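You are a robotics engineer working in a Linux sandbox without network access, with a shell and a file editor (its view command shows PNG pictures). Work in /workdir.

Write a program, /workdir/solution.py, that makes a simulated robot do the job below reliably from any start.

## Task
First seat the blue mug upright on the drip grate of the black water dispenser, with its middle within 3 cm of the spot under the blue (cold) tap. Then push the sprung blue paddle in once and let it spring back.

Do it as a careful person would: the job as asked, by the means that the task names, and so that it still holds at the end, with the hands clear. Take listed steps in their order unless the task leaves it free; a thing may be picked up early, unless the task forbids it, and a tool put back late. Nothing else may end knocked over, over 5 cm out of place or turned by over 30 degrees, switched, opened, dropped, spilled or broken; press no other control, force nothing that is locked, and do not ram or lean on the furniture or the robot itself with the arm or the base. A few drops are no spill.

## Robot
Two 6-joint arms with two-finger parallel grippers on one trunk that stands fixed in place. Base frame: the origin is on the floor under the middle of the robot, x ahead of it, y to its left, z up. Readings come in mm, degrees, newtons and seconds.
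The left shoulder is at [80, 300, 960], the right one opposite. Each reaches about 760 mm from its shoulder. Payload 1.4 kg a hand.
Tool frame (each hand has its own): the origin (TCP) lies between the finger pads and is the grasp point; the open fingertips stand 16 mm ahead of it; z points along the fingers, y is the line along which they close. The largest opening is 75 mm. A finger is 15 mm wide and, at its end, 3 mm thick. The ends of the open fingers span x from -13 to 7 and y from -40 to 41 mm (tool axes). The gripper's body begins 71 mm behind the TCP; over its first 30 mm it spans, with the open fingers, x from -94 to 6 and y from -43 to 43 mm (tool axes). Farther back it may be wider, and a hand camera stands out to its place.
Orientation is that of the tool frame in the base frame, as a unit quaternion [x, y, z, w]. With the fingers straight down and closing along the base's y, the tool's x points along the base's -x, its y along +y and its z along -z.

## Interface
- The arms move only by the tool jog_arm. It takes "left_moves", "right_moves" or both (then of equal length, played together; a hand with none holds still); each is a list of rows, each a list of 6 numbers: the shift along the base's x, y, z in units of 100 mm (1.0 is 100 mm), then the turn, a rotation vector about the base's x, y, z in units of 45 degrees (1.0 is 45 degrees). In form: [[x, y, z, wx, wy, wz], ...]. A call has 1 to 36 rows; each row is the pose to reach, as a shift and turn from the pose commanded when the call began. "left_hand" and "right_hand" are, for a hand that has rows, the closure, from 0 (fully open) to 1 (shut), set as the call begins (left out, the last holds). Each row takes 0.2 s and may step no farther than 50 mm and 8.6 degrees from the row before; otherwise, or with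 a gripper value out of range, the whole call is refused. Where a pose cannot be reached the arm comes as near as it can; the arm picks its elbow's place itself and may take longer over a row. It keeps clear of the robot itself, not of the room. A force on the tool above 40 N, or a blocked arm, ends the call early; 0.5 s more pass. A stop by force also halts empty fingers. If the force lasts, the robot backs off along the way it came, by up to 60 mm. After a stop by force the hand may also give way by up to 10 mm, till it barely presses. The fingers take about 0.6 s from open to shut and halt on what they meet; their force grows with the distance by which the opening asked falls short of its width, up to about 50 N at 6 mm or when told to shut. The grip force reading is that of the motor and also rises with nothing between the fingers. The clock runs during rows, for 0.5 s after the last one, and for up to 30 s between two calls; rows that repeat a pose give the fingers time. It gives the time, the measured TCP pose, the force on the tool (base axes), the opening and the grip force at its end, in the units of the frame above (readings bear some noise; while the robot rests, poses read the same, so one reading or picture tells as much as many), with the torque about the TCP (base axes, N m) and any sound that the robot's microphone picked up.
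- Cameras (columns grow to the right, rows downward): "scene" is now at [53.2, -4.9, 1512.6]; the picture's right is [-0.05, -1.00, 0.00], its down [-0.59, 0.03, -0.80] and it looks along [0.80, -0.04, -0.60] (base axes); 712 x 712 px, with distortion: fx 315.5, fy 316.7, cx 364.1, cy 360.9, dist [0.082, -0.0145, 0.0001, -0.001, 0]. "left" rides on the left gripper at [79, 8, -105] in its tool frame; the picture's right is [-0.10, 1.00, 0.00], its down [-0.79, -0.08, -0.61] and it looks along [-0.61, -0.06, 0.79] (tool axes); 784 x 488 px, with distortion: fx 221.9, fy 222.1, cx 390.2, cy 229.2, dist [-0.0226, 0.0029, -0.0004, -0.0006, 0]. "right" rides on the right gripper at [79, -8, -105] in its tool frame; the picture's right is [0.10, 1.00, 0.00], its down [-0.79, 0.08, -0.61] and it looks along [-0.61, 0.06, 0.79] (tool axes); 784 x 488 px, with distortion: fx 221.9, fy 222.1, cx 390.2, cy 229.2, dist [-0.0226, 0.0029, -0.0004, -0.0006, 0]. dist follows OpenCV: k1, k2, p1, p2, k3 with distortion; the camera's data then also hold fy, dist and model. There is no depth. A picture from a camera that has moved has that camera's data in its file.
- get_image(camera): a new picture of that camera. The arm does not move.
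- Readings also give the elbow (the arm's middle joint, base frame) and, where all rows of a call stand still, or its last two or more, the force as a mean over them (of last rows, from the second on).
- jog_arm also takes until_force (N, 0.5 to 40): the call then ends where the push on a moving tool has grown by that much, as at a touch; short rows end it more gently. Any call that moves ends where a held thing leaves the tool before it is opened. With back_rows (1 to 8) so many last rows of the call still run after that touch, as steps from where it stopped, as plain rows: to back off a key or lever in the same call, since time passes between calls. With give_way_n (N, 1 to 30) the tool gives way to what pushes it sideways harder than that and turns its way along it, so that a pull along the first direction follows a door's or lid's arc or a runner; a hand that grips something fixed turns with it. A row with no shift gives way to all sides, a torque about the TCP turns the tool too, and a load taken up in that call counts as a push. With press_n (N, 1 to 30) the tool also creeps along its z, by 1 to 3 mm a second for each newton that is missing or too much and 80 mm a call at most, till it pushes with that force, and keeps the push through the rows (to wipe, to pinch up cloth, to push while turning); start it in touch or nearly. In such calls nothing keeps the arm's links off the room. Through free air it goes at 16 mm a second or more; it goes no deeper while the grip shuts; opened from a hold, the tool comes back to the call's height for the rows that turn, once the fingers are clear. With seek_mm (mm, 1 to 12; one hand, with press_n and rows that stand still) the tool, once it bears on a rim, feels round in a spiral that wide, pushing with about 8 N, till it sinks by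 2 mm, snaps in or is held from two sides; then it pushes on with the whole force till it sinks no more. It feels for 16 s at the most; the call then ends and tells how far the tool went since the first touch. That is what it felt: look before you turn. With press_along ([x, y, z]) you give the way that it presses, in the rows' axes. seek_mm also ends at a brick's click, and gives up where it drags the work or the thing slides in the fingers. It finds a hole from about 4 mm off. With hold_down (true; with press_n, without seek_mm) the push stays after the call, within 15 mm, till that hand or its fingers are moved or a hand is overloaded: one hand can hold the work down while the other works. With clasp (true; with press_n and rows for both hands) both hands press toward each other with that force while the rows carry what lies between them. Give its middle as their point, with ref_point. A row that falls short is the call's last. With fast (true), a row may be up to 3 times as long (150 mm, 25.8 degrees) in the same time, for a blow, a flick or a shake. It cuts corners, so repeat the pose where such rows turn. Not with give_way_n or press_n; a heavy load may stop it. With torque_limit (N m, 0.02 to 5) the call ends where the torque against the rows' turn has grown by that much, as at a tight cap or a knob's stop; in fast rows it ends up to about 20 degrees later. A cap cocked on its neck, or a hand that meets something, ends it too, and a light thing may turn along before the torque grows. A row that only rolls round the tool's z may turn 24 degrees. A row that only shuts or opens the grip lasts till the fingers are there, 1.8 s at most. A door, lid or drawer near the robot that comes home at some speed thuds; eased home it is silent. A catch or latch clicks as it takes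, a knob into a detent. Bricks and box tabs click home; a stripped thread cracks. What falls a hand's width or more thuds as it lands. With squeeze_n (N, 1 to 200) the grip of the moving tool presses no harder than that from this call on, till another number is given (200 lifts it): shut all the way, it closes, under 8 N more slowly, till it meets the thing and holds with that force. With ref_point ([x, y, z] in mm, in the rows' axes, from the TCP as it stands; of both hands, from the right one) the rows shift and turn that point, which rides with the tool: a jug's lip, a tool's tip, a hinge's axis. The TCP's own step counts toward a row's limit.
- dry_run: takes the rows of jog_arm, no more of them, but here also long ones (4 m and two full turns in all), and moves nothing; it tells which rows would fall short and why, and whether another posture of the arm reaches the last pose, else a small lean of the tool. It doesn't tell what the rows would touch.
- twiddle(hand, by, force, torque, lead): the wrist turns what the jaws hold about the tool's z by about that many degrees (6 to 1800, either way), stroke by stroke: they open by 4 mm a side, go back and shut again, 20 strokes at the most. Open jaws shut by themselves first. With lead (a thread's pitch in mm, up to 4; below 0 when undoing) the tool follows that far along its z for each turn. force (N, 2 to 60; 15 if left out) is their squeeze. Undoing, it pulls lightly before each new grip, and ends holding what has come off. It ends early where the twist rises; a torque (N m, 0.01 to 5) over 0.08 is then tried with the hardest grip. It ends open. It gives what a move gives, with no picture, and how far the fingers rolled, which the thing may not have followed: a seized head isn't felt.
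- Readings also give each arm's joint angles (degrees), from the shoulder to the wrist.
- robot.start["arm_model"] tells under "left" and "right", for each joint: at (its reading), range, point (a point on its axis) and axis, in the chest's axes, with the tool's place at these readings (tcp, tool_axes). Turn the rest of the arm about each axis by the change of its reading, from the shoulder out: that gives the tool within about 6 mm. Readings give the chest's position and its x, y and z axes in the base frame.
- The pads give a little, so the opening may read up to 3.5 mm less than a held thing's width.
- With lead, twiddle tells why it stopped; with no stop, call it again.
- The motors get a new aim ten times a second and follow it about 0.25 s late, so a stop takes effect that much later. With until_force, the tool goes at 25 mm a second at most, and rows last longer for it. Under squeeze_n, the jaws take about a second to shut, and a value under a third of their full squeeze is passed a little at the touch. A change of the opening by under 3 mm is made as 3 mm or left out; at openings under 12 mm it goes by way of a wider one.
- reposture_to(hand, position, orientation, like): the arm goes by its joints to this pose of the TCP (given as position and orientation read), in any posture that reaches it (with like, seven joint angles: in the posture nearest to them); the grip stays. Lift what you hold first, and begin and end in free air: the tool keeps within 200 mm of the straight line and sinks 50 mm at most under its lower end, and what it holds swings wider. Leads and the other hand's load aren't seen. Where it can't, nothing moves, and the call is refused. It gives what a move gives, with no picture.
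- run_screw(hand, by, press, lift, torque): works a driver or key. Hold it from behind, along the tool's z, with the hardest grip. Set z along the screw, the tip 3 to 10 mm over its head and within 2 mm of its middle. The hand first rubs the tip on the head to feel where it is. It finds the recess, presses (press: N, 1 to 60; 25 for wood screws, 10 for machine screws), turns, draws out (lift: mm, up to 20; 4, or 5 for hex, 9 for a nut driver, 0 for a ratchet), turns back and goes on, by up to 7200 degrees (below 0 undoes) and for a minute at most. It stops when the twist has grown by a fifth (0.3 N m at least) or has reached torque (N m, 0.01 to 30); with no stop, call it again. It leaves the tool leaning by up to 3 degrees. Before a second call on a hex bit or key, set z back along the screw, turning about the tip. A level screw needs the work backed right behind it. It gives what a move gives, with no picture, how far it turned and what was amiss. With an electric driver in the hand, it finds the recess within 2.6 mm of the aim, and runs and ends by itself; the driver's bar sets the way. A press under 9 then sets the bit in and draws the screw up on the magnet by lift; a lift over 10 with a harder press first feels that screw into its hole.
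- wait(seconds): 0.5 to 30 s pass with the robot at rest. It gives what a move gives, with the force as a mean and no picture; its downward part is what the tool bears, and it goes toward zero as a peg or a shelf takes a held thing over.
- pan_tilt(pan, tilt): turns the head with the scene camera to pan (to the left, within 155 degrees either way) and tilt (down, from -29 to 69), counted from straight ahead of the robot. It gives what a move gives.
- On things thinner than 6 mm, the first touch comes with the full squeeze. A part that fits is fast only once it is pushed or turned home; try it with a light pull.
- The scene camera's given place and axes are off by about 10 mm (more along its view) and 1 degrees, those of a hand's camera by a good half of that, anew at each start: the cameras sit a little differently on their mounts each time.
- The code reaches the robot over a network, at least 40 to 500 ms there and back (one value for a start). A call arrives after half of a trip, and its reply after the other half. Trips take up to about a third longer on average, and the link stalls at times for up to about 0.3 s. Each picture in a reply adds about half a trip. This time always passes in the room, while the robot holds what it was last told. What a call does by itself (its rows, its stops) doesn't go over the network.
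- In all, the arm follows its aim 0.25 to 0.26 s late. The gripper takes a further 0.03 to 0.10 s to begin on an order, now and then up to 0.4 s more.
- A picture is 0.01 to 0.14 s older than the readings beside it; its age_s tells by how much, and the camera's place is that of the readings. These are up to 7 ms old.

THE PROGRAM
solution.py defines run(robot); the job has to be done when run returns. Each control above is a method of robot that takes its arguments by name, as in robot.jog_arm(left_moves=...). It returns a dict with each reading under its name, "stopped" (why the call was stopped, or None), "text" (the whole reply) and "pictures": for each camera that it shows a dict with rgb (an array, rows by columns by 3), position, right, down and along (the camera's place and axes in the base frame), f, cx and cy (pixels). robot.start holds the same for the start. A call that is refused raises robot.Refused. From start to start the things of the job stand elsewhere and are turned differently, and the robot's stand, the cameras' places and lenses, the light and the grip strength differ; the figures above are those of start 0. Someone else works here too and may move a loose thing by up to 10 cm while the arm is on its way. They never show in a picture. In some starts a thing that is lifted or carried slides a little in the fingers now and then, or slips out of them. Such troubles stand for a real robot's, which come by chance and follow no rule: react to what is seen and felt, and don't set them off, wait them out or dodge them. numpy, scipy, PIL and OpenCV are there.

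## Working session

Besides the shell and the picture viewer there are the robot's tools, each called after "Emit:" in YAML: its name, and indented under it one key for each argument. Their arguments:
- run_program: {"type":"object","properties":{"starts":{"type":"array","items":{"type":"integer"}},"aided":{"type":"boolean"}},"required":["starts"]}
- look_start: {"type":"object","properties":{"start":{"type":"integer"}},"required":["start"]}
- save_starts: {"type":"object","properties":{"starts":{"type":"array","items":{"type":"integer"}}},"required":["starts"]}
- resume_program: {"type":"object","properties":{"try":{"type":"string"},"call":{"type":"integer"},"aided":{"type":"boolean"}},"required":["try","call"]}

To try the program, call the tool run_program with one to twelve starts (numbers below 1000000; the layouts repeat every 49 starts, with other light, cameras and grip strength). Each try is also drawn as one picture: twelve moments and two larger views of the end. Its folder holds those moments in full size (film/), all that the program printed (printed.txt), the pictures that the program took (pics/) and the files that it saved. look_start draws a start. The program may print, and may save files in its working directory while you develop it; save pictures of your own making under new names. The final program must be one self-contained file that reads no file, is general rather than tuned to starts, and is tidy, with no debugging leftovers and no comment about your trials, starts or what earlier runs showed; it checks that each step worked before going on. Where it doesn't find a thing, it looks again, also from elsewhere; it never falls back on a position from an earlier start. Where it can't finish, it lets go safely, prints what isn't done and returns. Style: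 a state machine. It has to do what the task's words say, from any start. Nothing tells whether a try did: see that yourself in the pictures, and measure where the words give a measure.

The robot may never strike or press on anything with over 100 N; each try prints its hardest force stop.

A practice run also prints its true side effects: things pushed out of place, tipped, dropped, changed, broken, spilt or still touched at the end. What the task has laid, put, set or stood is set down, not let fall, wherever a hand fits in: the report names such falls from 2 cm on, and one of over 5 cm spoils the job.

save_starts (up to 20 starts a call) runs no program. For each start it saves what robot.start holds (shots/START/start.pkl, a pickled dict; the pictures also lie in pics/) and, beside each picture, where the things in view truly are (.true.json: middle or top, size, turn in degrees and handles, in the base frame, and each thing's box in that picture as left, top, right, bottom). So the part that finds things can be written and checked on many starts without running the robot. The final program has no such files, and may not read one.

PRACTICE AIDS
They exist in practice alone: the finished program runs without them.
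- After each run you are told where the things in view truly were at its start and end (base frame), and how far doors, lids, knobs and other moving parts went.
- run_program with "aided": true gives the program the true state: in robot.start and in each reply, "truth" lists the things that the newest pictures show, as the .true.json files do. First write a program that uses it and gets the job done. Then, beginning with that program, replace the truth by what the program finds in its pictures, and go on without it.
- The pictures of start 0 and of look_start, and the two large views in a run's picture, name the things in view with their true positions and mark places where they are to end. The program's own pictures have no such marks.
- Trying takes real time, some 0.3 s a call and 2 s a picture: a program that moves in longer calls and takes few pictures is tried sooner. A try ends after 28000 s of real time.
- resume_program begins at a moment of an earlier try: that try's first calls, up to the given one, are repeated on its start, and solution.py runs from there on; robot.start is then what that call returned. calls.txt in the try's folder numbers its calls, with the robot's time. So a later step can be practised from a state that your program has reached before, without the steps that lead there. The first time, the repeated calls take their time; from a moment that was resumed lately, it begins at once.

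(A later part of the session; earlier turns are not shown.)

```bash
cd /workdir && cat mk.sh && wc -l src/*.py && cat src/a_vision.py
```

```text
cd /workdir; cat src/a_vision.py src/b_arm.py src/c_job.py > solution.py; [ "$1" = final ] || cat src/d_debug.py >> solution.py; python3 -m py_compile solution.py
  513 src/a_vision.py
  377 src/b_arm.py
  432 src/c_job.py
   60 src/d_debug.py
   26 src/e_exp.py
    3 src/e_slip.py
 1411 total
"""Seat the blue mug under the cold tap of the water dispenser, then push the blue paddle once.

The mug is wider than the grip, so it is carried by its handle. The side of the shut fingers
first turns it on the counter until the handle faces the robot. A nearly level hand then pinches
the handle, sets the mug on the grate and, once the mug is seen to be in place, pushes the paddle.

Lengths are in mm and angles in degrees. Places are in the dispenser's frame: its origin is the
spot on the grate under the cold tap, x points into the dispenser, y to the left and z up. Every
picture is matched with the outlines of the dispenser, which corrects the pose read for its camera.
"""
from collections import Counter, namedtuple
from itertools import product

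import cv2
import numpy as np
from scipy.ndimage import map_coordinates
from scipy.optimize import least_squares
from scipy.spatial.transform import Rotation

# ---------------------------------------------------------------------------------- geometry

X, Y, Z = np.eye(3)


def turn(vector):
    """The rotation matrix of a rotation vector."""
    return Rotation.from_rotvec(vector, degrees=True).as_matrix()


def heading(angle):
    """Level unit vectors in the given directions."""
    angle = np.radians(angle)
    return np.stack([np.cos(angle), np.sin(angle), np.zeros_like(angle)], -1)


def bearing(vector):
    """The direction of vectors as seen from above."""
    return np.degrees(np.arctan2(vector[..., 1], vector[..., 0]))


def wrap(angle):
    return (angle + 180) % 360 - 180


def grid(*axes):
    """All combinations of the axes' values, one to a row."""
    return np.stack(np.meshgrid(*axes, indexing="ij"), -1).reshape(-1, len(axes)).astype(float)


def pointing(yaw, pitch):
    """Tool axes for fingers that point along yaw, dip by pitch and close sideways."""
    yaw, pitch = np.broadcast_arrays(yaw, np.radians(pitch))
    along = heading(yaw) * np.cos(pitch)[..., None] - Z * np.sin(pitch)[..., None]
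    across = heading(yaw + 90.0)
    return np.stack([np.cross(across, along), across, along], -1)


class Pose(namedtuple("Pose", "p R")):
    """A position, and the axes of a frame there as the columns of a matrix."""

    def apply(self, points):
        return points @ self.R.T + self.p

    def __matmul__(self, other):
        return Pose(self.apply(other.p), self.R @ other.R)

    def inverse(self):
        return Pose(-self.p @ self.R, self.R.T)

    def shifted(self, shift):
        return Pose(self.p + shift, self.R)

    def plus(self, step):
        """This pose after a step: a shift, and a rotation vector about its own origin."""
        return Pose(self.p + step[:3], turn(step[3:]) @ self.R)

    def minus(self, other):
        """The step that leads from the other pose to this one."""
        rotation = Rotation.from_matrix(self.R @ other.R.T)
        return np.r_[self.p - other.p, rotation.as_rotvec(degrees=True)]


def upright(position, yaw):
    return Pose(np.array(position, float), turn(yaw * Z))


def lean(pose):
    return np.degrees(np.arccos(np.clip(pose.R[2, 2], -1, 1)))


def dip(tool):
    """How far the fingers point below level."""
    return np.degrees(np.arcsin(np.clip(-tool.R[2, 2], -1, 1)))


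def rounded_box(low, high, radius):
    """Points whose convex hull is a box with rounded edges."""
    ball = grid(*[(-1, -0.4, 0.4, 1)] * 3)
    ball = np.r_[ball / np.linalg.norm(ball, axis=1)[:, None], np.eye(3), -np.eye(3)]
    corners = grid(*zip(np.add(low, radius), np.subtract(high, radius)))
    return (corners[:, None] + radius * ball).reshape(-1, 3)


# ------------------------------------------------------------------------ shapes of the things

COUNTER_Z, COUNTER_X, NOSE_RADIUS = -40.0, -213.5, 21.7
TRAY_X, TRAY_RADIUS = -57.0, 12.0
PADDLE_X, PADDLE_LENGTH, PADDLE_SWING = -59.0, 116.0, 9.0
PADDLE_MIDDLE = np.array([-54.0, 0.0, 223.6])
PADDLE_HINGE = np.array([-52.0, 0.0, 282.0])
COLD_TO_HOT = 104.0 * Y
PADDLE = PADDLE_MIDDLE + rounded_box((-5, -20.8, -57.7), (5, 20.8, 57.7), 3)

# The mug's own frame lies in the middle of its foot, with x toward the handle.
MUG_RADIUS, MUG_HEIGHT, SOLE_RADIUS = 39.7, 94.8, 34.0
MUG_MIDDLE = np.array([19.0, 0.0, 47.5])  # of the whole mug, handle included
MUG_BODY = np.concatenate([radius * heading(np.arange(0.0, 360, 5)) + height * Z
                           for radius, height in ((32, 0), (36, 1.8), (37.8, 6),
                                                  (MUG_RADIUS, MUG_HEIGHT))])
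HANDLE = np.array([(45, 0, 79), (53, 0, 81), (61, 0, 78.5), (67, 0, 72), (70.5, 0, 63),
                   (71, 0, 54), (69.5, 0, 45), (65, 0, 36), (58, 0, 27), (50, 0, 20.5)])
BAR = HANDLE[5]                    # where the handle stands out farthest
TOE = np.array([-35.0, 0.0, 0.0])  # the edge of the foot opposite the handle

# Edges of one open finger, in the tool frame.
FULLY_OPEN = 75.0
FINGERTIP = np.array([3.0, 0.0, 16.0])
FINGER_OUTER = np.array([(5.7, 40.9, 16), (2.7, 46.7, -5), (3.1, 56.3, -30), (5, 62.5, -50)])
FINGER_INNER = np.array([(5.7, 37.5, 16), (-8.5, 37.5, 10), (-75.5, 43.8, -55)])


def standing(foot):
    """A mug's pose on the counter or the grate, whichever lies under this point."""
    return upright((*foot[:2], COUNTER_Z if foot[0] < TRAY_X - 15 else 0), 0)


def gripper_parts(opening):
    """Convex parts, in the tool frame, that cover the gripper in its own camera's picture."""
    finger = np.array([(8, -2, 19), (8, 5, 19), (-15, -2, 17), (7, 33, -64), (7, -2, -70),
                       (-95, -2, -60), (-95, 31, -60)]) + opening / 2 * Y
    return finger, finger * (1, -1, 1), grid((-5, -95), (-55, 55), (-62, -130))


# ------------------------------------------------------------------------------------ vision

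# Points along an edge, their outward normals in the picture, an image that falls by at least
# `step` across the edge, and the name of the moving thing that the edge belongs to, if any.
Edge = namedtuple("Edge", "points normals image step owner")
Match = namedtuple("Match", "mug paddle_angle share")


def soft(value, threshold, width):
    """From -1 well below the threshold to +1 well above it."""
    return np.clip((value - threshold) / width, -1, 1)


def camera_pose(picture):
    axes = np.c_[picture["right"], picture["down"], picture["along"]]
    return Pose(np.array(picture["position"], float), Rotation.from_matrix(axes).as_matrix())


class View:
    """A picture from a camera that sits at `mount` on a `carrier` whose pose is off by `error`."""

    def __init__(self, picture, carrier, mount=upright((0, 0, 0), 0), error=(0,) * 6):
        self.carrier, self.mount, self.error = carrier, mount, np.array(error, float)
        self.focal = np.array([picture["f"], picture.get("fy", picture["f"])], float)
        self.centre = np.array([picture["cx"], picture["cy"]], float)
        self.distortion = np.array(picture.get("dist", np.zeros(5)), float)
        rgb = np.asarray(picture["rgb"], np.float32)
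        self.grey, self.blue = rgb.mean(2), rgb[..., 2] - rgb[..., 0]
        self.smooth = cv2.GaussianBlur(rgb, (0, 0), 0.8)
        self.visible = np.ones(self.grey.shape, np.float32)
        r, g, b = np.moveaxis(self.smooth, 2, 0)
        tint = (b - r) / (b + r + 40)
        cast = np.median(np.r_[tint[abs(tint) < 0.12], 0])
        self.is_blue = soft(tint - cast, 0.13, 0.05)
        self.is_handle = np.minimum(self.is_blue, soft(r / (g + 1), 0.68, 0.1))
        self.is_cold = np.minimum(soft(b - r, 100, 30), soft(g - r, 60, 15))
        self.is_hot = np.minimum(soft(r - g, 100, 25), soft(r / (g + 1), 2.2, 0.4))

    def camera(self, error=None):
        return self.carrier.plus(self.error if error is None else error) @ self.mount

    def project(self, points, error=None):
        local = self.camera(error).inverse().apply(points)
        x, y = np.moveaxis(np.clip(local[..., :2] / np.maximum(local[..., 2:], 1), -3, 3), -1, 0)
        k1, k2, p1, p2, k3 = self.distortion
        rr = np.minimum(x * x + y * y, 4.5)
        gain = 1 + rr * (k1 + rr * (k2 + rr * k3))
        return self.centre + self.focal * np.stack(
            [x * gain + 2 * p1 * x * y + p2 * (rr + 2 * x * x),
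             y * gain + 2 * p2 * x * y + p1 * (rr + 2 * y * y)], -1)

    def rays(self, pixels):
        flat = ((np.asarray(pixels, float) - self.centre) / self.focal).reshape(-1, 1, 2)
        flat = cv2.undistortPoints(flat, np.eye(3), self.distortion)[:, 0]
        return np.c_[flat, np.ones(len(flat))] @ self.camera().R.T

    def sample(self, image, pixels):
        """The image at these pixels; zero where they are hidden or outside the picture."""
        return map_coordinates(image * self.visible, [pixels[..., 1], pixels[..., 0]], order=1)

    def silhouette(self, points):
        """An image that is 1 within the convex hull of the points and 0 elsewhere."""
        hull = cv2.convexHull(np.round(self.project(points)).astype(np.int32))
        return cv2.fillConvexPoly(np.zeros_like(self.visible), hull, 1.0)

    def hide(self, points):
        self.visible *= 1 - cv2.dilate(self.silhouette(points), np.ones((3, 3)))

    def outline(self, body, count):
        """Evenly spaced points on the outline of a convex body, and their normals."""
        pixels = self.project(body)
        ring = cv2.convexHull(pixels.astype(np.float32), returnPoints=False)[:, 0]
        ring = np.r_[ring, ring[0]]
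        sides = np.diff(pixels[ring], axis=0)
        lengths = np.hypot(*sides.T) + 1e-9
        starts = np.r_[0, np.cumsum(lengths)]
        along = (np.arange(count) + 0.5) / count * starts[-1]
        side = np.searchsorted(starts, along) - 1
        part = ((along - starts[side]) / lengths[side])[:, None]
        points = (1 - part) * body[ring[side]] + part * body[ring[side + 1]]
        normals = sides[side, ::-1] * (1, -1) / lengths[side, None]
        return points, normals * np.sign(np.sum(normals * (self.project(points) - pixels.mean(0))))

    def curve(self, points, outward):
        """The points of a curve, and their normals on the side that `outward` points to."""
        pixels = self.project(points)
        normals = np.gradient(pixels, axis=0)[:, ::-1] * (1, -1)
        normals /= np.hypot(*normals.T)[:, None] + 1e-9
        side = np.sum(normals * (self.project(points + outward) - pixels), 1)
        return points, normals * np.sign(side)[:, None]

    def trace(self, edge, reach):
        """Look for an edge across its points: where it is, where found, and where in sight."""
        pixels = self.project(edge.points)
        offsets = np.arange(-reach - 1, reach + 1.01, 0.25)
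        lines = pixels[:, None] + offsets[:, None] * edge.normals[:, None]
        values, open_ = self.sample(edge.image, lines), self.sample(1.0, lines) > 0.999
        falls = (values[:, :-8] - values[:, 8:]) * (open_[:, :-8] & open_[:, 8:])
        offsets, peak, height = offsets[4:-4], falls.argmax(1), falls.max(1)
        weights = np.maximum(falls - 0.7 * height[:, None], 0)
        weights *= abs(offsets - offsets[peak, None]) < 2
        shift = weights @ offsets / (weights.sum(1) + 1e-9)
        middle = open_.shape[1] // 2
        in_sight = open_[:, middle - 8:middle + 9].all(1) & edge.normals.any(1)
        found = in_sight & (height > edge.step) & (abs(offsets[peak]) < reach)
        return pixels + shift[:, None] * edge.normals, found, in_sight

    def contrast(self, image, pixels, normals, depths):
        """How well outlines part an image's positive inside from its negative outside, to 1."""
        offsets = np.array(depths)[:, None, None] * normals
        pixels = pixels[..., None, :, :]
        inside, outside = self.sample(image, pixels - offsets), self.sample(image, pixels + offsets)
        return (inside - outside).mean((-1, -2)) / 2


def fit_edges(view, edges_of, things_of, sigma, reaches):
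    """Adjust the view's error and the poses of things until their edges lie on the picture's.

    `sigma` tells how far each unknown may stray: six for the view's error, then those from which
    `things_of` makes named poses. Returns these further unknowns and, for each edge, the shares
    of its points that agree with the picture and that are in sight.
    """
    sigma = np.array(sigma, float)
    free, prior = sigma > 0, view.error
    unknowns = np.zeros(len(sigma))
    for reach in reaches:
        things, pairs = things_of(unknowns[6:]), []
        for edge in edges_of(things).values():
            pixels, found, _ = view.trace(edge, reach)
            points = things[edge.owner].inverse().apply(edge.points) if edge.owner else edge.points
            pairs.append((edge.owner, points[found], edge.normals[found], pixels[found]))
        normals, pixels = (np.concatenate([pair[i] for pair in pairs]) for i in (2, 3))

        def residuals(scaled):
            unknowns[free] = scaled * sigma[free]
            poses = things_of(unknowns[6:])
            placed = [poses[owner].apply(own) if owner else own for owner, own, _, _ in pairs]
            misses = view.project(np.concatenate(placed), prior + unknowns[:6]) - pixels
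            misses = np.sum(misses * normals, 1) / (reach / 4)
            return np.r_[np.sign(misses) * np.sqrt(np.log1p(misses ** 2)), scaled]

        unknowns[free] = sigma[free] * least_squares(
            residuals, unknowns[free] / sigma[free], max_nfev=20, ftol=1e-4).x
        view.error = prior + unknowns[:6]
    share = {}
    for name, edge in edges_of(things_of(unknowns[6:])).items():
        pixels, found, in_sight = view.trace(edge, 3)
        near = np.linalg.norm(pixels - view.project(edge.points), axis=1) < 1.3
        share[name] = (np.mean(found & near), np.mean(in_sight))
    return unknowns[6:], share


def agrees(share, least=0.25):
    """Whether enough of an edge was in sight, and most of that lay where it should."""
    return share[0] >= least and share[0] >= 0.55 * share[1]


def mug_edge(view, mug):
    """The border of the mug's blue wall: its sides, the near rim and the foot."""
    eye = mug.inverse().apply(view.camera().p)
    front, up = heading(bearing(eye) + np.linspace(-55, 55, 20)), mug.R[:, 2]
    parts = [view.curve(mug.apply(MUG_RADIUS * front + MUG_HEIGHT * Z), up)]
    side, normals = view.outline(mug.apply(MUG_BODY), 90)
    heights = mug.inverse().apply(side)[:, 2]
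    is_wall = heights < MUG_HEIGHT - 6
    if eye[2] < -10:
        parts.append(view.curve(mug.apply(SOLE_RADIUS * front), -up))
        is_wall &= heights > 4
    parts.append((side[is_wall], normals[is_wall]))
    return Edge(*map(np.concatenate, zip(*parts)), view.blue, 12, "mug")


def grazing(eye, axis, radius):
    """The normals at which lines of sight graze a round edge along y, above and below."""
    dx, _, dz = eye - axis
    spread = np.arccos(min(1, radius / np.hypot(dx, dz)))
    return [np.cos(angle) * X + np.sin(angle) * Z
            for angle in np.arctan2(dz, dx) + np.array([-spread, spread])]


def scene_edges(view, things):
    """The edges of the paddles, the tray's foot, the counter's nose and, if given, the mug."""
    eye, mug = view.camera().p, things.get("mug")
    cold = things["paddle"].apply(PADDLE - PADDLE_HINGE)
    axis = grid([TRAY_X + TRAY_RADIUS], np.linspace(-55, 160, 30), [COUNTER_Z + TRAY_RADIUS])
    below = grazing(eye, axis[0], TRAY_RADIUS)[1]
    edges = {"cold": Edge(*view.outline(cold, 50), view.blue, 18, "paddle"),
             "hot": Edge(*view.outline(PADDLE + COLD_TO_HOT, 50), -view.blue, 30, None),
             "tray": Edge(*view.curve(axis + TRAY_RADIUS * below, below), -view.grey, 20, None)}

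    def keep(is_clear):
        for name, edge in edges.items():
            edges[name] = edge._replace(normals=edge.normals * is_clear(edge.points)[:, None])

    if mug:
        shadow = cv2.dilate(view.silhouette(mug.apply(np.r_[MUG_BODY, HANDLE])), np.ones((5, 5)))
        keep(lambda points: view.sample(shadow, view.project(points)) == 0)
        edges["mug"] = mug_edge(view, mug)
    axis = grid([COUNTER_X + NOSE_RADIUS], eye[1] + np.linspace(-400, 400, 60),
                [COUNTER_Z - NOSE_RADIUS])
    above, below = grazing(eye, axis[0], NOSE_RADIUS)
    if eye[2] < COUNTER_Z:
        keep(lambda points: (points - axis[0]) @ above > NOSE_RADIUS + 3)
    edges["nose"] = Edge(*view.curve(axis + NOSE_RADIUS * below, below), view.grey, 20, None)
    return edges


def match_scene(view, doubt, reaches, mug=None, mug_doubt=(0,) * 5, swing=0.0, swing_doubt=0.0):
    """Match the scene with a view whose pose is in doubt by (mm, degrees).

    The mug may be shifted, and tilted about its handle; the cold paddle may be swung in.
    """
    def things_of(unknowns):
        things = {"paddle": Pose(PADDLE_HINGE, turn(-(swing + unknowns[5]) * Y))}
        if mug:
            handle = upright(BAR, 0)
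            things["mug"] = (mug @ handle).plus(np.r_[unknowns[:5], 0]) @ handle.inverse()
        return things

    sigma = np.r_[np.repeat(doubt, 3), mug_doubt, swing_doubt]
    unknowns, share = fit_edges(view, lambda things: scene_edges(view, things), things_of,
                                sigma, reaches)
    return Match(things_of(unknowns).get("mug"), swing + unknowns[5], share)


def upright_bars(view, mask):
    """For each blob, the middle of the upright paddle that would look like it."""
    count, labels, stats, centres = cv2.connectedComponentsWithStats((mask > 0).astype(np.uint8))
    for label in range(1, count):
        if stats[label, cv2.CC_STAT_AREA] >= 120:
            rays = view.rays(np.r_[centres[label][None], np.argwhere(labels == label)[:, ::-1]])
            rays /= np.hypot(rays[:, 0], rays[:, 1])[:, None]
            yield view.camera().p + rays[0] * (PADDLE_LENGTH + 5) / np.ptp(rays[:, 2])


def find_dispenser(picture):
    """The dispenser's frame in the base frame and the error of the camera's pose, or None."""
    camera = camera_pose(picture)
    plain = View(picture, camera)
    found = []
    for cold, hot in product(upright_bars(plain, plain.is_cold), upright_bars(plain, plain.is_hot)):
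        if not 60 < np.linalg.norm(hot - cold) < 190 or abs(hot[2] - cold[2]) > 50:
            continue
        slope = hot - camera.p
        hot = camera.p + slope * (cold[2] - camera.p[2]) / slope[2]
        for yaw in bearing(hot - cold) - 90 + np.array([0, -8, 8]):
            view = View(picture, (upright(cold, yaw) @ upright(-PADDLE_MIDDLE, 0)).inverse() @ camera)
            view.carrier, view.mount = upright(PADDLE_MIDDLE, 0), view.carrier.shifted(-PADDLE_MIDDLE)
            share = match_scene(view, (30, 3), (16, 10, 6, 3, 2)).share
            if agrees(share["cold"], 0.6) and agrees(share["hot"], 0.6):
                found.append((sum(part for part, _ in share.values()), view.camera()))
    if not found:
        return None
    seen = max(found, key=lambda item: item[0])[1]
    axes = turn(bearing((camera.R @ seen.R.T)[:, 0]) * Z)
    frame = Pose(camera.p - axes @ seen.p, axes)
    error = seen.minus(frame.inverse() @ camera)
    return (frame, error) if np.linalg.norm(error[3:]) < 5 else None


def centre_on_paddles(view, span):
    """Turn the view so that the paddles fall where their colours are, up to `span` pixels off."""
    shifts = grid(*[np.arange(-span, span + 1, 2)] * 2)
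    score = 0
    for body, colour in ((PADDLE, view.is_cold), (PADDLE + COLD_TO_HOT, view.is_hot)):
        points, normals = view.outline(body, 40)
        score += view.contrast(colour, view.project(points) + shifts[:, None], normals, (2, 5))
    if score.max() > 0.4:
        middle = PADDLE_MIDDLE + COLD_TO_HOT / 2
        wanted = view.project(middle) + shifts[score.argmax()]
        scale = np.repeat((15.0, 3.0), 3)
        view.error = view.error + scale * least_squares(
            lambda step: np.r_[view.project(middle, view.error + scale * step) - wanted, step],
            np.zeros(6)).x


def handle_direction(view, mug):
    """The turn of the mug about its axis that fits the handle's colour best."""
    angles = np.arange(-180.0, 180.0)
    points = (HANDLE[:, None] + grid((-1.5, 1.5), (-5, 0, 5), [0])).reshape(-1, 3)
    points = points @ turn(angles[:, None] * Z).transpose(0, 2, 1)
    pixels = view.project(mug.apply(points))
    behind = points[..., :2] @ mug.inverse().apply(view.camera().p)[:2] < MUG_RADIUS ** 2
    covered = view.sample(view.silhouette(mug.apply(MUG_BODY)), pixels)
    colour = np.where(covered > 0.5, view.sample(view.is_handle, pixels) * ~behind,
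                      view.sample(0.25 + 0.75 * view.is_blue, pixels))
    score = colour.mean(1)
    offsets = wrap(angles - angles[score.argmax()])
    weights = np.maximum(score - score.max() + 0.15, 0) * (abs(offsets) < 20)
    return angles[score.argmax()] + weights @ offsets / weights.sum()


def mug_likeness(view, mugs):
    """For an array of poses whose x faces the camera: blue on the mug's wall and not around it."""
    def colour(points):
        places = mugs.p[:, None] + points @ np.swapaxes(mugs.R, 1, 2)
        return view.sample(view.is_blue, view.project(places)).mean(1)

    heights = (12, 30, 50, 70, 86)
    return (colour(np.r_[grid([14], (-33, 33), heights), grid([34], (-16, 0, 16), (8, 45, 86))])
            - colour(np.r_[grid([6], (-44, 44), heights), grid([34], (-18, 0, 18), (-9, 102))]))


def best_mug(view, doubt, reaches, guesses):
    """Match from each guess and keep the best, with its view's error; None if no mug shows.

    A guess is the view's error, the mug's pose and the doubt in that. Earlier ones are preferred.
    """
    best_score, best, best_error = 0, None, view.error
    for view.error, mug, mug_doubt in guesses:
        match = match_scene(view, doubt, reaches, mug, mug_doubt)
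        score = 4 * match.share["mug"][0] + sum(part for part, _ in match.share.values())
        if agrees(match.share["mug"], 0.3) and score > best_score + 0.25:
            best_score, best, best_error = score, match.mug, view.error
    view.error = best_error
    return best


def find_mug(view, doubt, near=None, near_doubt=10):
    """The mug where it stands on the counter or the grate, or None. Refines the view's error."""
    heights = (-10, -5, 0, 5, 10) if near else (0,)
    feet = np.r_[grid(range(-212, -84, 4), range(-700, 500, 4), np.add(heights, COUNTER_Z)),
                 grid(range(-56, 48, 4), range(-32, 140, 4), heights)]
    guesses = []
    if near:
        distances = np.linalg.norm(feet - near.p, axis=1)
        feet = feet[distances < distances.min() + 140]
        guesses.append((view.error, standing(near.p), (near_doubt, near_doubt, 0, 0, 0)))
    score = mug_likeness(view, Pose(feet, turn(bearing(view.camera().p - feet)[:, None] * Z)))
    while len(guesses) < 3 and score.max() > 0.5:
        foot = feet[score.argmax()]
        score[np.linalg.norm(feet - foot, axis=1) < 40] = -1
        error = view.error + np.r_[standing(foot).p - foot, 0, 0, 0]
        guesses.append((error, standing(foot), (10, 10, 0, 0, 0)))
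    mug = best_mug(view, doubt, (12, 8, 5, 3, 2) if near else (4, 3, 2), guesses)
    return mug and upright(mug.p, handle_direction(view, mug))


def find_held_mug(view, mug):
    """The mug in the fingers, where it may have slid and swung down about its handle, or None."""
    slips = grid(range(-24, 13, 3), (-3, 0, 3), range(-24, 13, 3), range(8, 85, 4))
    axes = mug.R @ turn(-slips[:, 3:] * Y)
    mugs = Pose(mug.apply(BAR + slips[:, :3]) - axes @ BAR, axes)
    best = np.argmax(mug_likeness(view, mugs) - 0.002 * np.linalg.norm(slips, axis=1))
    return best_mug(view, (3, 1.5), (16, 12, 8, 5, 3, 2),
                    [(view.error, guess, (4, 4, 4, 8, 8))
                     for guess in (mug, Pose(mugs.p[best], mugs.R[best]))])


def find_mount(picture, tool):
    """A hand camera's pose in the tool frame from where it shows the open fingers, or None."""
    view = View(picture, tool.inverse() @ camera_pose(picture))
    housing = view.project(grid([-16], np.arange(-8, 9), np.arange(-96, -88)))
    relative = view.smooth / [np.median(view.sample(view.smooth[..., c], housing)) + 1
                              for c in range(3)]
    r, g, b = np.moveaxis(relative, 2, 0)
    is_finger = np.minimum(soft((b - r) / (b + r + 0.1), -0.17, 0.15), soft(-g, -1.9, 0.6))
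    edges = {}
    for side, (corners, outward) in product((1, -1), ((FINGER_OUTER, Y), (FINGER_INNER, -Y))):
        along = np.linspace(0.1, len(corners) - 1.1, 30)
        points = np.stack([np.interp(along, range(len(corners)), c) for c in corners.T], -1)
        edges[len(edges)] = Edge(*view.curve(points * (1, side, 1), side * outward),
                                 is_finger, 0.5, None)
    shifts = grid(np.arange(-20, 21, 2), np.arange(-14, 15, 2), np.arange(-24, 25, 2))
    score = sum(view.contrast(is_finger, view.project(edge.points[::2] - shifts[:, None]),
                              edge.normals[::2], (3,)) for edge in edges.values())
    view.error[:3] = shifts[score.argmax()]
    _, share = fit_edges(view, lambda things: edges, lambda unknowns: {},
                         np.repeat((6.0, 0.6), 3), (5, 3, 2))
    return view.camera() if np.mean([part for part, _ in share.values()]) > 0.55 else None
```

```bash
cd /workdir && cat src/b_arm.py
```

```text
# -------------------------------------------------------------------------------------- arms

UPPER_ARM, FOREARM, WRIST_LINK, SHOULDER_OFFSET = 264.0, 252.0, 74.0, 20.0
WRIST = np.array([-44.0, 0.0, -167.0])  # where the last two joint axes meet, in the tool frame
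FULL_SQUEEZE, LIGHT_SQUEEZE = 200, 4    # newtons; in the light one a pinched handle can pivot

# Boxes (low corner, high corner) that the hands keep out of.
FAR = 5000
OBSTACLES = np.array([
    ((COUNTER_X, -FAR, -FAR), (FAR, FAR, COUNTER_Z)),  # counter
    ((-55, -FAR, -FAR), (FAR, FAR, 0)),                # drip tray
    ((-52, -FAR, -FAR), (FAR, -69, FAR)),              # right wall of the bay
    ((-52, 173, -FAR), (FAR, FAR, FAR)),               # left wall of the bay
    ((-60, -25, 162), (FAR, 130, FAR)),                # paddles
    ((-60, -FAR, 290), (FAR, FAR, FAR)),               # head of the dispenser
    ((-80, -FAR, -FAR), (FAR, -155, 11)),              # tray of the coffee machine
    ((-100, -FAR, 240), (FAR, -150, FAR)),             # head of the coffee machine
    ((-60, -FAR, -FAR), (FAR, -540, FAR)),             # pot of stirrers
    ((-72, 275, -FAR), (FAR, FAR, FAR)),               # stacks of lids and cups
    ((-110, 400, -FAR), (FAR, FAR, FAR)),              # rack
], float)


def clearance(poses, opening):
    """The room between the hand and the fixtures, for one pose or for arrays of them."""
    half = opening / 2
    balls = np.array([(0, half + 1, 10, 7), (5, half + 27, -58, 2), (-92, half + 27, -60, 2),
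                      (-80, 46, -73, 2), (0, 46, -73, 2), (82, 8, -109, 18), (*WRIST, 55)])
    balls = np.r_[balls, balls * (1, -1, 1, 1)]
    centres = (poses.p[..., None, :] + balls[:, :3] @ np.swapaxes(poses.R, -1, -2))[..., None, :]
    gaps = np.maximum(OBSTACLES[:, 0] - centres, centres - OBSTACLES[:, 1])
    distances = np.linalg.norm(np.maximum(gaps, 0), axis=-1) + np.minimum(gaps.max(-1), 0)
    return (distances.min(-1) - balls[:, 3]).min(-1)


class Interrupted(Exception):
    """A move ended before its last row."""


class Link:
    """The robot and its latest readings."""

    def __init__(self, robot):
        self.robot, self.readings = robot, dict(robot.start)

    def call(self, control, **arguments):
        reply = getattr(self.robot, control)(**arguments)
        self.readings.update(reply)
        return reply

    def picture(self, camera):
        return self.robot.get_image(camera=camera)["pictures"][camera]

    def tool(self, side):
        return Pose(np.array(self.readings[side + "_position"], float),
                    Rotation.from_quat(self.readings[side + "_orientation"]).as_matrix())


class Lag:
    """How far the command has to lead the pose wanted, because an arm's joints are soft.

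    Each joint lags by a steady part, by friction against the way it last turned, and by its give
    under the mug's weight. A Kalman filter learns these three from where the moves end.
    """

    FRICTION = np.array([0.22, 0.75, 0, 0.6, 0.5, 0.3, 0.3])  # degrees
    GIVE = np.array([0, 0.18, 0, 0.1, 0.8, 0.8, 0.8])  # degrees per (mm of rise per degree)
    GUESS = np.r_[np.zeros(7), FRICTION, GIVE]
    DOUBT = np.r_[np.full(7, 0.3), 0.45 * FRICTION, 0.25 * GIVE]
    NOISE = np.repeat((1.0, 0.3), 3)

    def __init__(self, model, trunk):
        self.model, self.trunk = model, trunk
        self.sense = np.zeros(7)
        self.state, self.spread = self.GUESS, np.diag(self.DOUBT ** 2)

    def jacobian(self, angles):
        """The tool's step for one degree of each joint, in columns."""
        link, points, axes = self.trunk, [], []
        for point, axis, change in zip(np.array(self.model["point"]), np.array(self.model["axis"]),
                                       angles - self.model["at"]):
            points.append(link.apply(point))
            axes.append(link.R @ axis)
            link = link @ Pose(point, turn(change * axis)) @ upright(-point, 0)
        levers = link.apply(np.array(self.model["tcp"])) - points
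        return np.c_[np.radians(np.cross(axes, levers)), axes].T

    def terms(self, angles, pose, load):
        """The matrix that makes the tool's lag out of the state."""
        jacobian = self.jacobian(angles)
        rise = jacobian[2] + np.radians(np.cross(jacobian[3:].T, PINCH.p[0] * pose.R[:, 2])[:, 2])
        return np.hstack([jacobian, jacobian * self.sense, jacobian * load * rise])

    def leads(self, angles, path, loads):
        """The lead at each pose of a path but the first, where the joints have these angles."""
        for last, pose, load in zip(path, path[1:], loads[1:]):
            weights = 1 / self.NOISE
            step = np.linalg.lstsq(np.r_[weights[:, None] * self.jacobian(angles), 0.1 * np.eye(7)],
                                   np.r_[weights * pose.minus(last), np.zeros(7)], rcond=None)[0]
            angles = angles + step
            self.sense = np.clip(self.sense + step / 0.06, -1, 1)
            yield self.terms(angles, pose, load) @ self.state

    def learn(self, angles, pose, load, lag):
        terms = self.terms(angles, pose, load)
        spread = self.spread + np.diag(0.12 * self.DOUBT ** 2 * terms.any(0))
        gain = spread @ terms.T @ np.linalg.inv(terms @ spread @ terms.T + np.diag(self.NOISE ** 2))
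        self.state = np.clip(self.state + gain @ (lag - terms @ self.state),
                             self.GUESS - 2 * self.DOUBT, self.GUESS + 4 * self.DOUBT)
        self.spread = 0.9 * (spread - gain @ terms @ spread)


def subdivide(poses, stride, angle):
    """A path through the poses in steps of at most `stride` mm and `angle` degrees."""
    path = poses[:1]
    for last, pose in zip(poses, poses[1:]):
        step = pose.minus(last)
        count = int(max(np.linalg.norm(step[:3]) / stride, np.linalg.norm(step[3:]) / angle)) + 1
        path += [last.plus(step * number / count) for number in range(1, count + 1)]
    return path


class Arm:
    """One arm, moved by true poses of its tool in the dispenser's frame.

    `error` leads from the pose read to the true one and comes from the hand's camera. `load` is
    the part of the mug's weight that the hand bears.
    """

    def __init__(self, link, side, frame):
        self.link, self.side, self.frame = link, side, frame
        start = link.robot.start
        model = start["arm_model"][side]
        trunk = frame.inverse() @ Pose(np.array(start["chest position"], float),
                                       np.array(start["chest axes"]).T)
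        column, shoulder = trunk.apply(np.array(model["point"][:2]))
        self.root = np.r_[column[:2], shoulder[2]]
        self.outward = np.sign(model["point"][0][1])
        self.lag, self.load = Lag(model, trunk), 0.0
        self.error, self.command = np.zeros(6), self.read()
        self.mount = link.tool(side).inverse() @ camera_pose(start["pictures"][side])
        self.calibrated = self.located = self.parked = False
        self.calibrate(start["pictures"][side])

    def read(self):
        return self.frame.inverse() @ self.link.tool(self.side)

    def pose(self):
        return self.read().plus(self.error)

    def opening(self):
        return self.link.readings[self.side + "_gripper_width"]

    def angles(self):
        return np.array(self.link.readings[self.side + "_joint angles"], float)

    def force(self):
        return np.array(self.link.readings[self.side + "_wrist_force"]) @ self.frame.R

    def reach(self, poses):
        """How far poses lie within the arm's workspace, for one pose or for arrays of them."""
        wrist = poses.p - self.error[:3] + poses.R @ WRIST - self.root
        radial, along = heading(bearing(wrist)), poses.R[..., 2]
        radius, forward = np.hypot(wrist[..., 0], wrist[..., 1]), np.sum(along * radial, -1)
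        slope = np.arctan2(-along[..., 2], forward)
        out = radius - WRIST_LINK * np.cos(slope) - SHOULDER_OFFSET
        up = wrist[..., 2] + WRIST_LINK * np.sin(slope)
        span = np.hypot(out, up)
        cosine = (span ** 2 + FOREARM ** 2 - UPPER_ARM ** 2) / (2 * span * FOREARM)
        bend = np.degrees(slope + np.arctan2(up, out) - np.arccos(np.clip(cosine, -1, 1)))
        swivel = np.degrees(np.arccos(np.clip(np.hypot(forward, along[..., 2]), 0, 1)))
        return np.min([UPPER_ARM + FOREARM - span, span - 130, radius - 70,
                       2 * (95 - bend), 2 * (bend + 70), 2 * (78 - swivel)], 0)

    def calibrate(self, picture):
        if not self.calibrated and self.opening() > FULLY_OPEN - 1:
            mount = find_mount(picture, self.link.tool(self.side))
            if mount:
                self.mount, self.calibrated = mount, True

    def view(self):
        picture = self.link.picture(self.side)
        self.calibrate(picture)
        view = View(picture, self.read(), self.mount, self.error)
        for part in gripper_parts(self.opening()):
            view.hide(self.pose().apply(part))
        return view

    def play(self, commands, stride=45, opening=None, squeeze=FULL_SQUEEZE):
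        """Send commanded poses as rows of at most `stride` mm, with a new grip if given."""
        self.parked = False
        commands = subdivide([self.command] + commands, stride, 8.2)[1:]
        for first in range(0, len(commands), 36):
            batch = commands[first:first + 36]
            steps = np.array([command.minus(self.command) for command in batch])
            rows = np.c_[steps[:, :3] @ self.frame.R.T / 100, steps[:, 3:] @ self.frame.R.T / 45]
            arguments = {self.side + "_moves": rows.tolist()}
            if opening is not None:
                arguments[self.side + "_hand"] = 1 - opening / FULLY_OPEN
                arguments["squeeze_n"] = squeeze
            reply = self.link.call("jog_arm", **arguments)
            if reply["stopped"] or "out of reach" in reply["text"]:
                self.command = self.read()
                raise Interrupted(reply["stopped"] or f"{self.side} hand out of reach")
            self.command = batch[-1]

    def follow(self, poses, stride, opening=None, load=None, learn=True):
        """Go through true poses at `stride` mm a row, with a new opening and load if given."""
        path = subdivide([self.pose()] + poses, stride, 7)
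        loads = np.linspace(self.load, self.load if load is None else load, len(path))
        self.load = loads[-1]
        self.play([pose.plus(-self.error).plus(lead) for pose, lead
                   in zip(path[1:], self.lag.leads(self.angles(), path, loads))], opening=opening)
        if learn:
            self.learn()

    def learn(self):
        self.lag.learn(self.angles(), self.pose(), self.load, self.command.minus(self.read()))

    def settle(self, pose, tolerance=2.5, tries=3):
        """Take up what the hand has stayed short of the pose."""
        for _ in range(tries):
            if np.linalg.norm(pose.minus(self.pose())) > tolerance:
                self.follow([pose], 8)

    def grip(self, opening, squeeze=FULL_SQUEEZE):
        self.play([self.command] * 3, opening=opening, squeeze=squeeze)

    def rest(self):
        """Ease the command to where the hand is, so that it neither bears nor presses."""
        self.load = 0.0
        self.play([self.read()], 8)

    def eased(self, pose):
        """For a pose in free air, the nearest one that is well within reach and has room."""
        pull, swing, nod = grid(range(0, 121, 10), range(-48, 49, 4), range(-20, 21, 10)).T
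        poses = Pose(pose.p + pull[:, None] * heading(bearing(self.root - pose.p)),
                     pointing(bearing(pose.R[:, 1]) - 90 + swing, min(dip(pose), 40) + nod))
        ease = np.minimum(self.reach(poses), 10) + np.minimum(clearance(poses, FULLY_OPEN), 10)
        best = np.argmin(pull + abs(swing) + 2 * abs(nod) - 3 * ease)
        return Pose(poses.p[best], poses.R[best])

    def aloft(self, pose):
        """The nearest pose from which the hand passes above the mug and before the machines."""
        x, y, z = pose.p
        return self.eased(Pose(np.array([min(x, -200), y, max(z, 115)]), pose.R))

    def travel(self, pose, opening=FULLY_OPEN):
        """Take the empty hand from one pose in free air to another."""
        self.follow([self.aloft(self.pose()), self.aloft(pose), self.eased(pose)], 35, opening)

    def back_off(self, distance):
        """Draw the fingers straight back, level, from what they were at."""
        pose = self.pose()
        self.follow([self.eased(pose.shifted(-distance * heading(bearing(pose.R[:, 2]))))], 15)

    def park(self):
        """Rest the hand near its shoulder, out of the other's way and of the head's sight."""
        if self.parked:
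            return
        for swing in (30, 15, 0, -15, -30):
            yaw = self.outward * swing - bearing(self.frame.R[:, 0])
            pose = Pose(np.r_[self.root[:2], 115] + 290 * heading(yaw), pointing(yaw, 40))
            if pose.p[0] < COUNTER_X - 20:
                break
        self.travel(pose)
        self.parked = True


# ---------------------------------------------------------------------------------- planning

PINCH = Pose(np.array([52.0, 0.0, 52.0]), pointing(180.0, 17.0))  # the tool in the mug's frame
HANDLE_WIDTHS = (7.0, 19.0)  # openings at which the fingers hold the handle
LOOSE = 36.0                 # an opening that frees the handle and fits before the bay
TURN_CENTRE = 24.0           # pushed at the bar, a mug turns about a point so far beyond its axis
TOLERANCE = 30.0             # of the mug's middle from the spot under the tap
PUSH_POINT = np.array([PADDLE_X, 0.0, 184.0])
PUSH_LEVER = PADDLE_HINGE[2] - PUSH_POINT[2]

Sweep = namedtuple("Sweep", "arm angle inward height slants pitch")


def merit(arm, poses, opening):
    """How comfortably the arm takes poses; below zero it can't."""
    return np.minimum(arm.reach(poses) - 2, clearance(poses, opening) - 4)


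def pinch_opening(mug):
    return FULLY_OPEN if clearance(mug @ PINCH, FULLY_OPEN) > 8 else LOOSE


def pinch_merit(arm, mug):
    return merit(arm, mug @ PINCH, LOOSE)


def off_spot(mug):
    """How far the mug's middle, taken with or without the handle, is from the spot."""
    return max(np.hypot(*mug.p[:2]), np.hypot(*mug.apply(MUG_MIDDLE)[:2]))


def plan_seat(arm):
    """The merit and the pose of the best place on the grate for a mug that this arm holds."""
    def rate(mug):
        hand = mug @ PINCH
        return min(merit(arm, hand, LOOSE), merit(arm, hand.shifted(20 * Z), LOOSE), 14,
                   1.3 * (TOLERANCE - 3 - off_spot(mug))) - 0.1 * off_spot(mug)

    seats = [upright((x, y, 0), 180 + yaw)
             for x, y, yaw in grid(range(-6, 12, 2), range(-9, 13, 3), range(-35, 36, 5))]
    best = max(seats, key=rate)
    return rate(best), best


def plan_handover(giver, takers):
    """A place on the counter that the arm holding the mug and one of the takers both reach."""
    places = [upright((-145, y, COUNTER_Z), 180 + yaw)
              for y, yaw in grid(range(-400, 301, 20), range(-30, 31, 10))]
    return max(places, key=lambda mug: min(giver.reach((mug @ PINCH).shifted(25 * Z)),
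                                           max(taker.reach(mug @ PINCH) for taker in takers)))


def sweep_path(sweep, mug):
    """The tool poses that push the handle round by the sweep's angle, and the mug after them.

    The slant of the fingers against the handle's plane goes from the first of `slants` to the
    second. The bar follows a spiral that closes by `inward` per unit of arc, and faster while
    the slant is so steep that the fingers would slide off.
    """
    sense = np.sign(sweep.angle)
    yaws = bearing(mug.R[:, 0]) + np.linspace(0, sweep.angle, 13)
    slants = np.linspace(*sweep.slants, len(yaws))
    radius, outward = BAR[0] + TURN_CENTRE, heading(yaws)
    inward = np.maximum(sweep.inward, 0.25 * np.tan(np.radians(slants - 12)))
    drift = inward[:, None] * outward * radius * np.radians(abs(yaws[1] - yaws[0]))
    centres = mug.p - TURN_CENTRE * outward[0] - np.cumsum(drift, 0) + (drift + drift[0]) / 2
    axes = pointing(yaws + 180 + sense * slants, sweep.pitch)
    tool = centres + radius * outward + sweep.height * Z + axes @ (0, 8 * sense, 6)
    tool[0] += 14 * sense * axes[0, :, 1]
    return Pose(tool, axes), upright(centres[-1] + TURN_CENTRE * outward[-1], yaws[-1])


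def plan_sweep(arms, takers, mug):
    """The sweep after which one of the takers best pinches the handle, or None if none helps."""
    away = wrap(180 - bearing(mug.R[:, 0]))
    best_score, best = -np.inf, None
    for arm, rest, (inward, height), first, last, pitch in product(
            arms, (-100, -70, -45, -30, -15, 0, 15, 30, 45, 70, 100),
            ((0.12, 56), (0.25, 56), (0.45, 56), (0.12, 68)),
            (35, 50, 65, 78, 90), (5, 20, 35), (14, 22, 30)):
        angle = away - rest
        if not 20 <= abs(angle) <= 125 or abs(rest) > max(abs(away) - 15, 15):
            continue
        sweep = Sweep(arm, angle, inward, height, (first, last), pitch)
        path, after = sweep_path(sweep, mug)
        ease = merit(arm, path, 0).min()
        if ease < -10:
            continue
        taker = max(min(pinch_merit(other, after), 25) + 4 * (other is arm) for other in takers)
        score = (2 * min(ease, 14) + 4 * min(ease, 0) + taker - 0.01 * (after.p[0] + 140) ** 2
                 - 0.25 * abs(rest) - 0.3 * abs(first - 40) - 0.1 * abs(last - 20) - height)
        if score > best_score:
            best_score, best = score, sweep
    return best


def plan_push(arm):
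    """The merit and the pose of the best way for this arm to touch the cold paddle."""
    def rate(pose):
        slant = np.linalg.norm(pose.R[:, 2] - pointing(0.0, -8.0)[:, 2])
        return min(arm.reach(pose.shifted(30 * X)), 25) - 20 * slant

    touches = [Pose(PUSH_POINT - axes @ FINGERTIP, axes)
               for axes in pointing(*grid(range(-30, 31, 5), (-14, -8, 0, 8)).T)]
    best = max(touches, key=rate)
    return rate(best) - 0.3 * abs(bearing(PUSH_POINT - arm.root)), best
```

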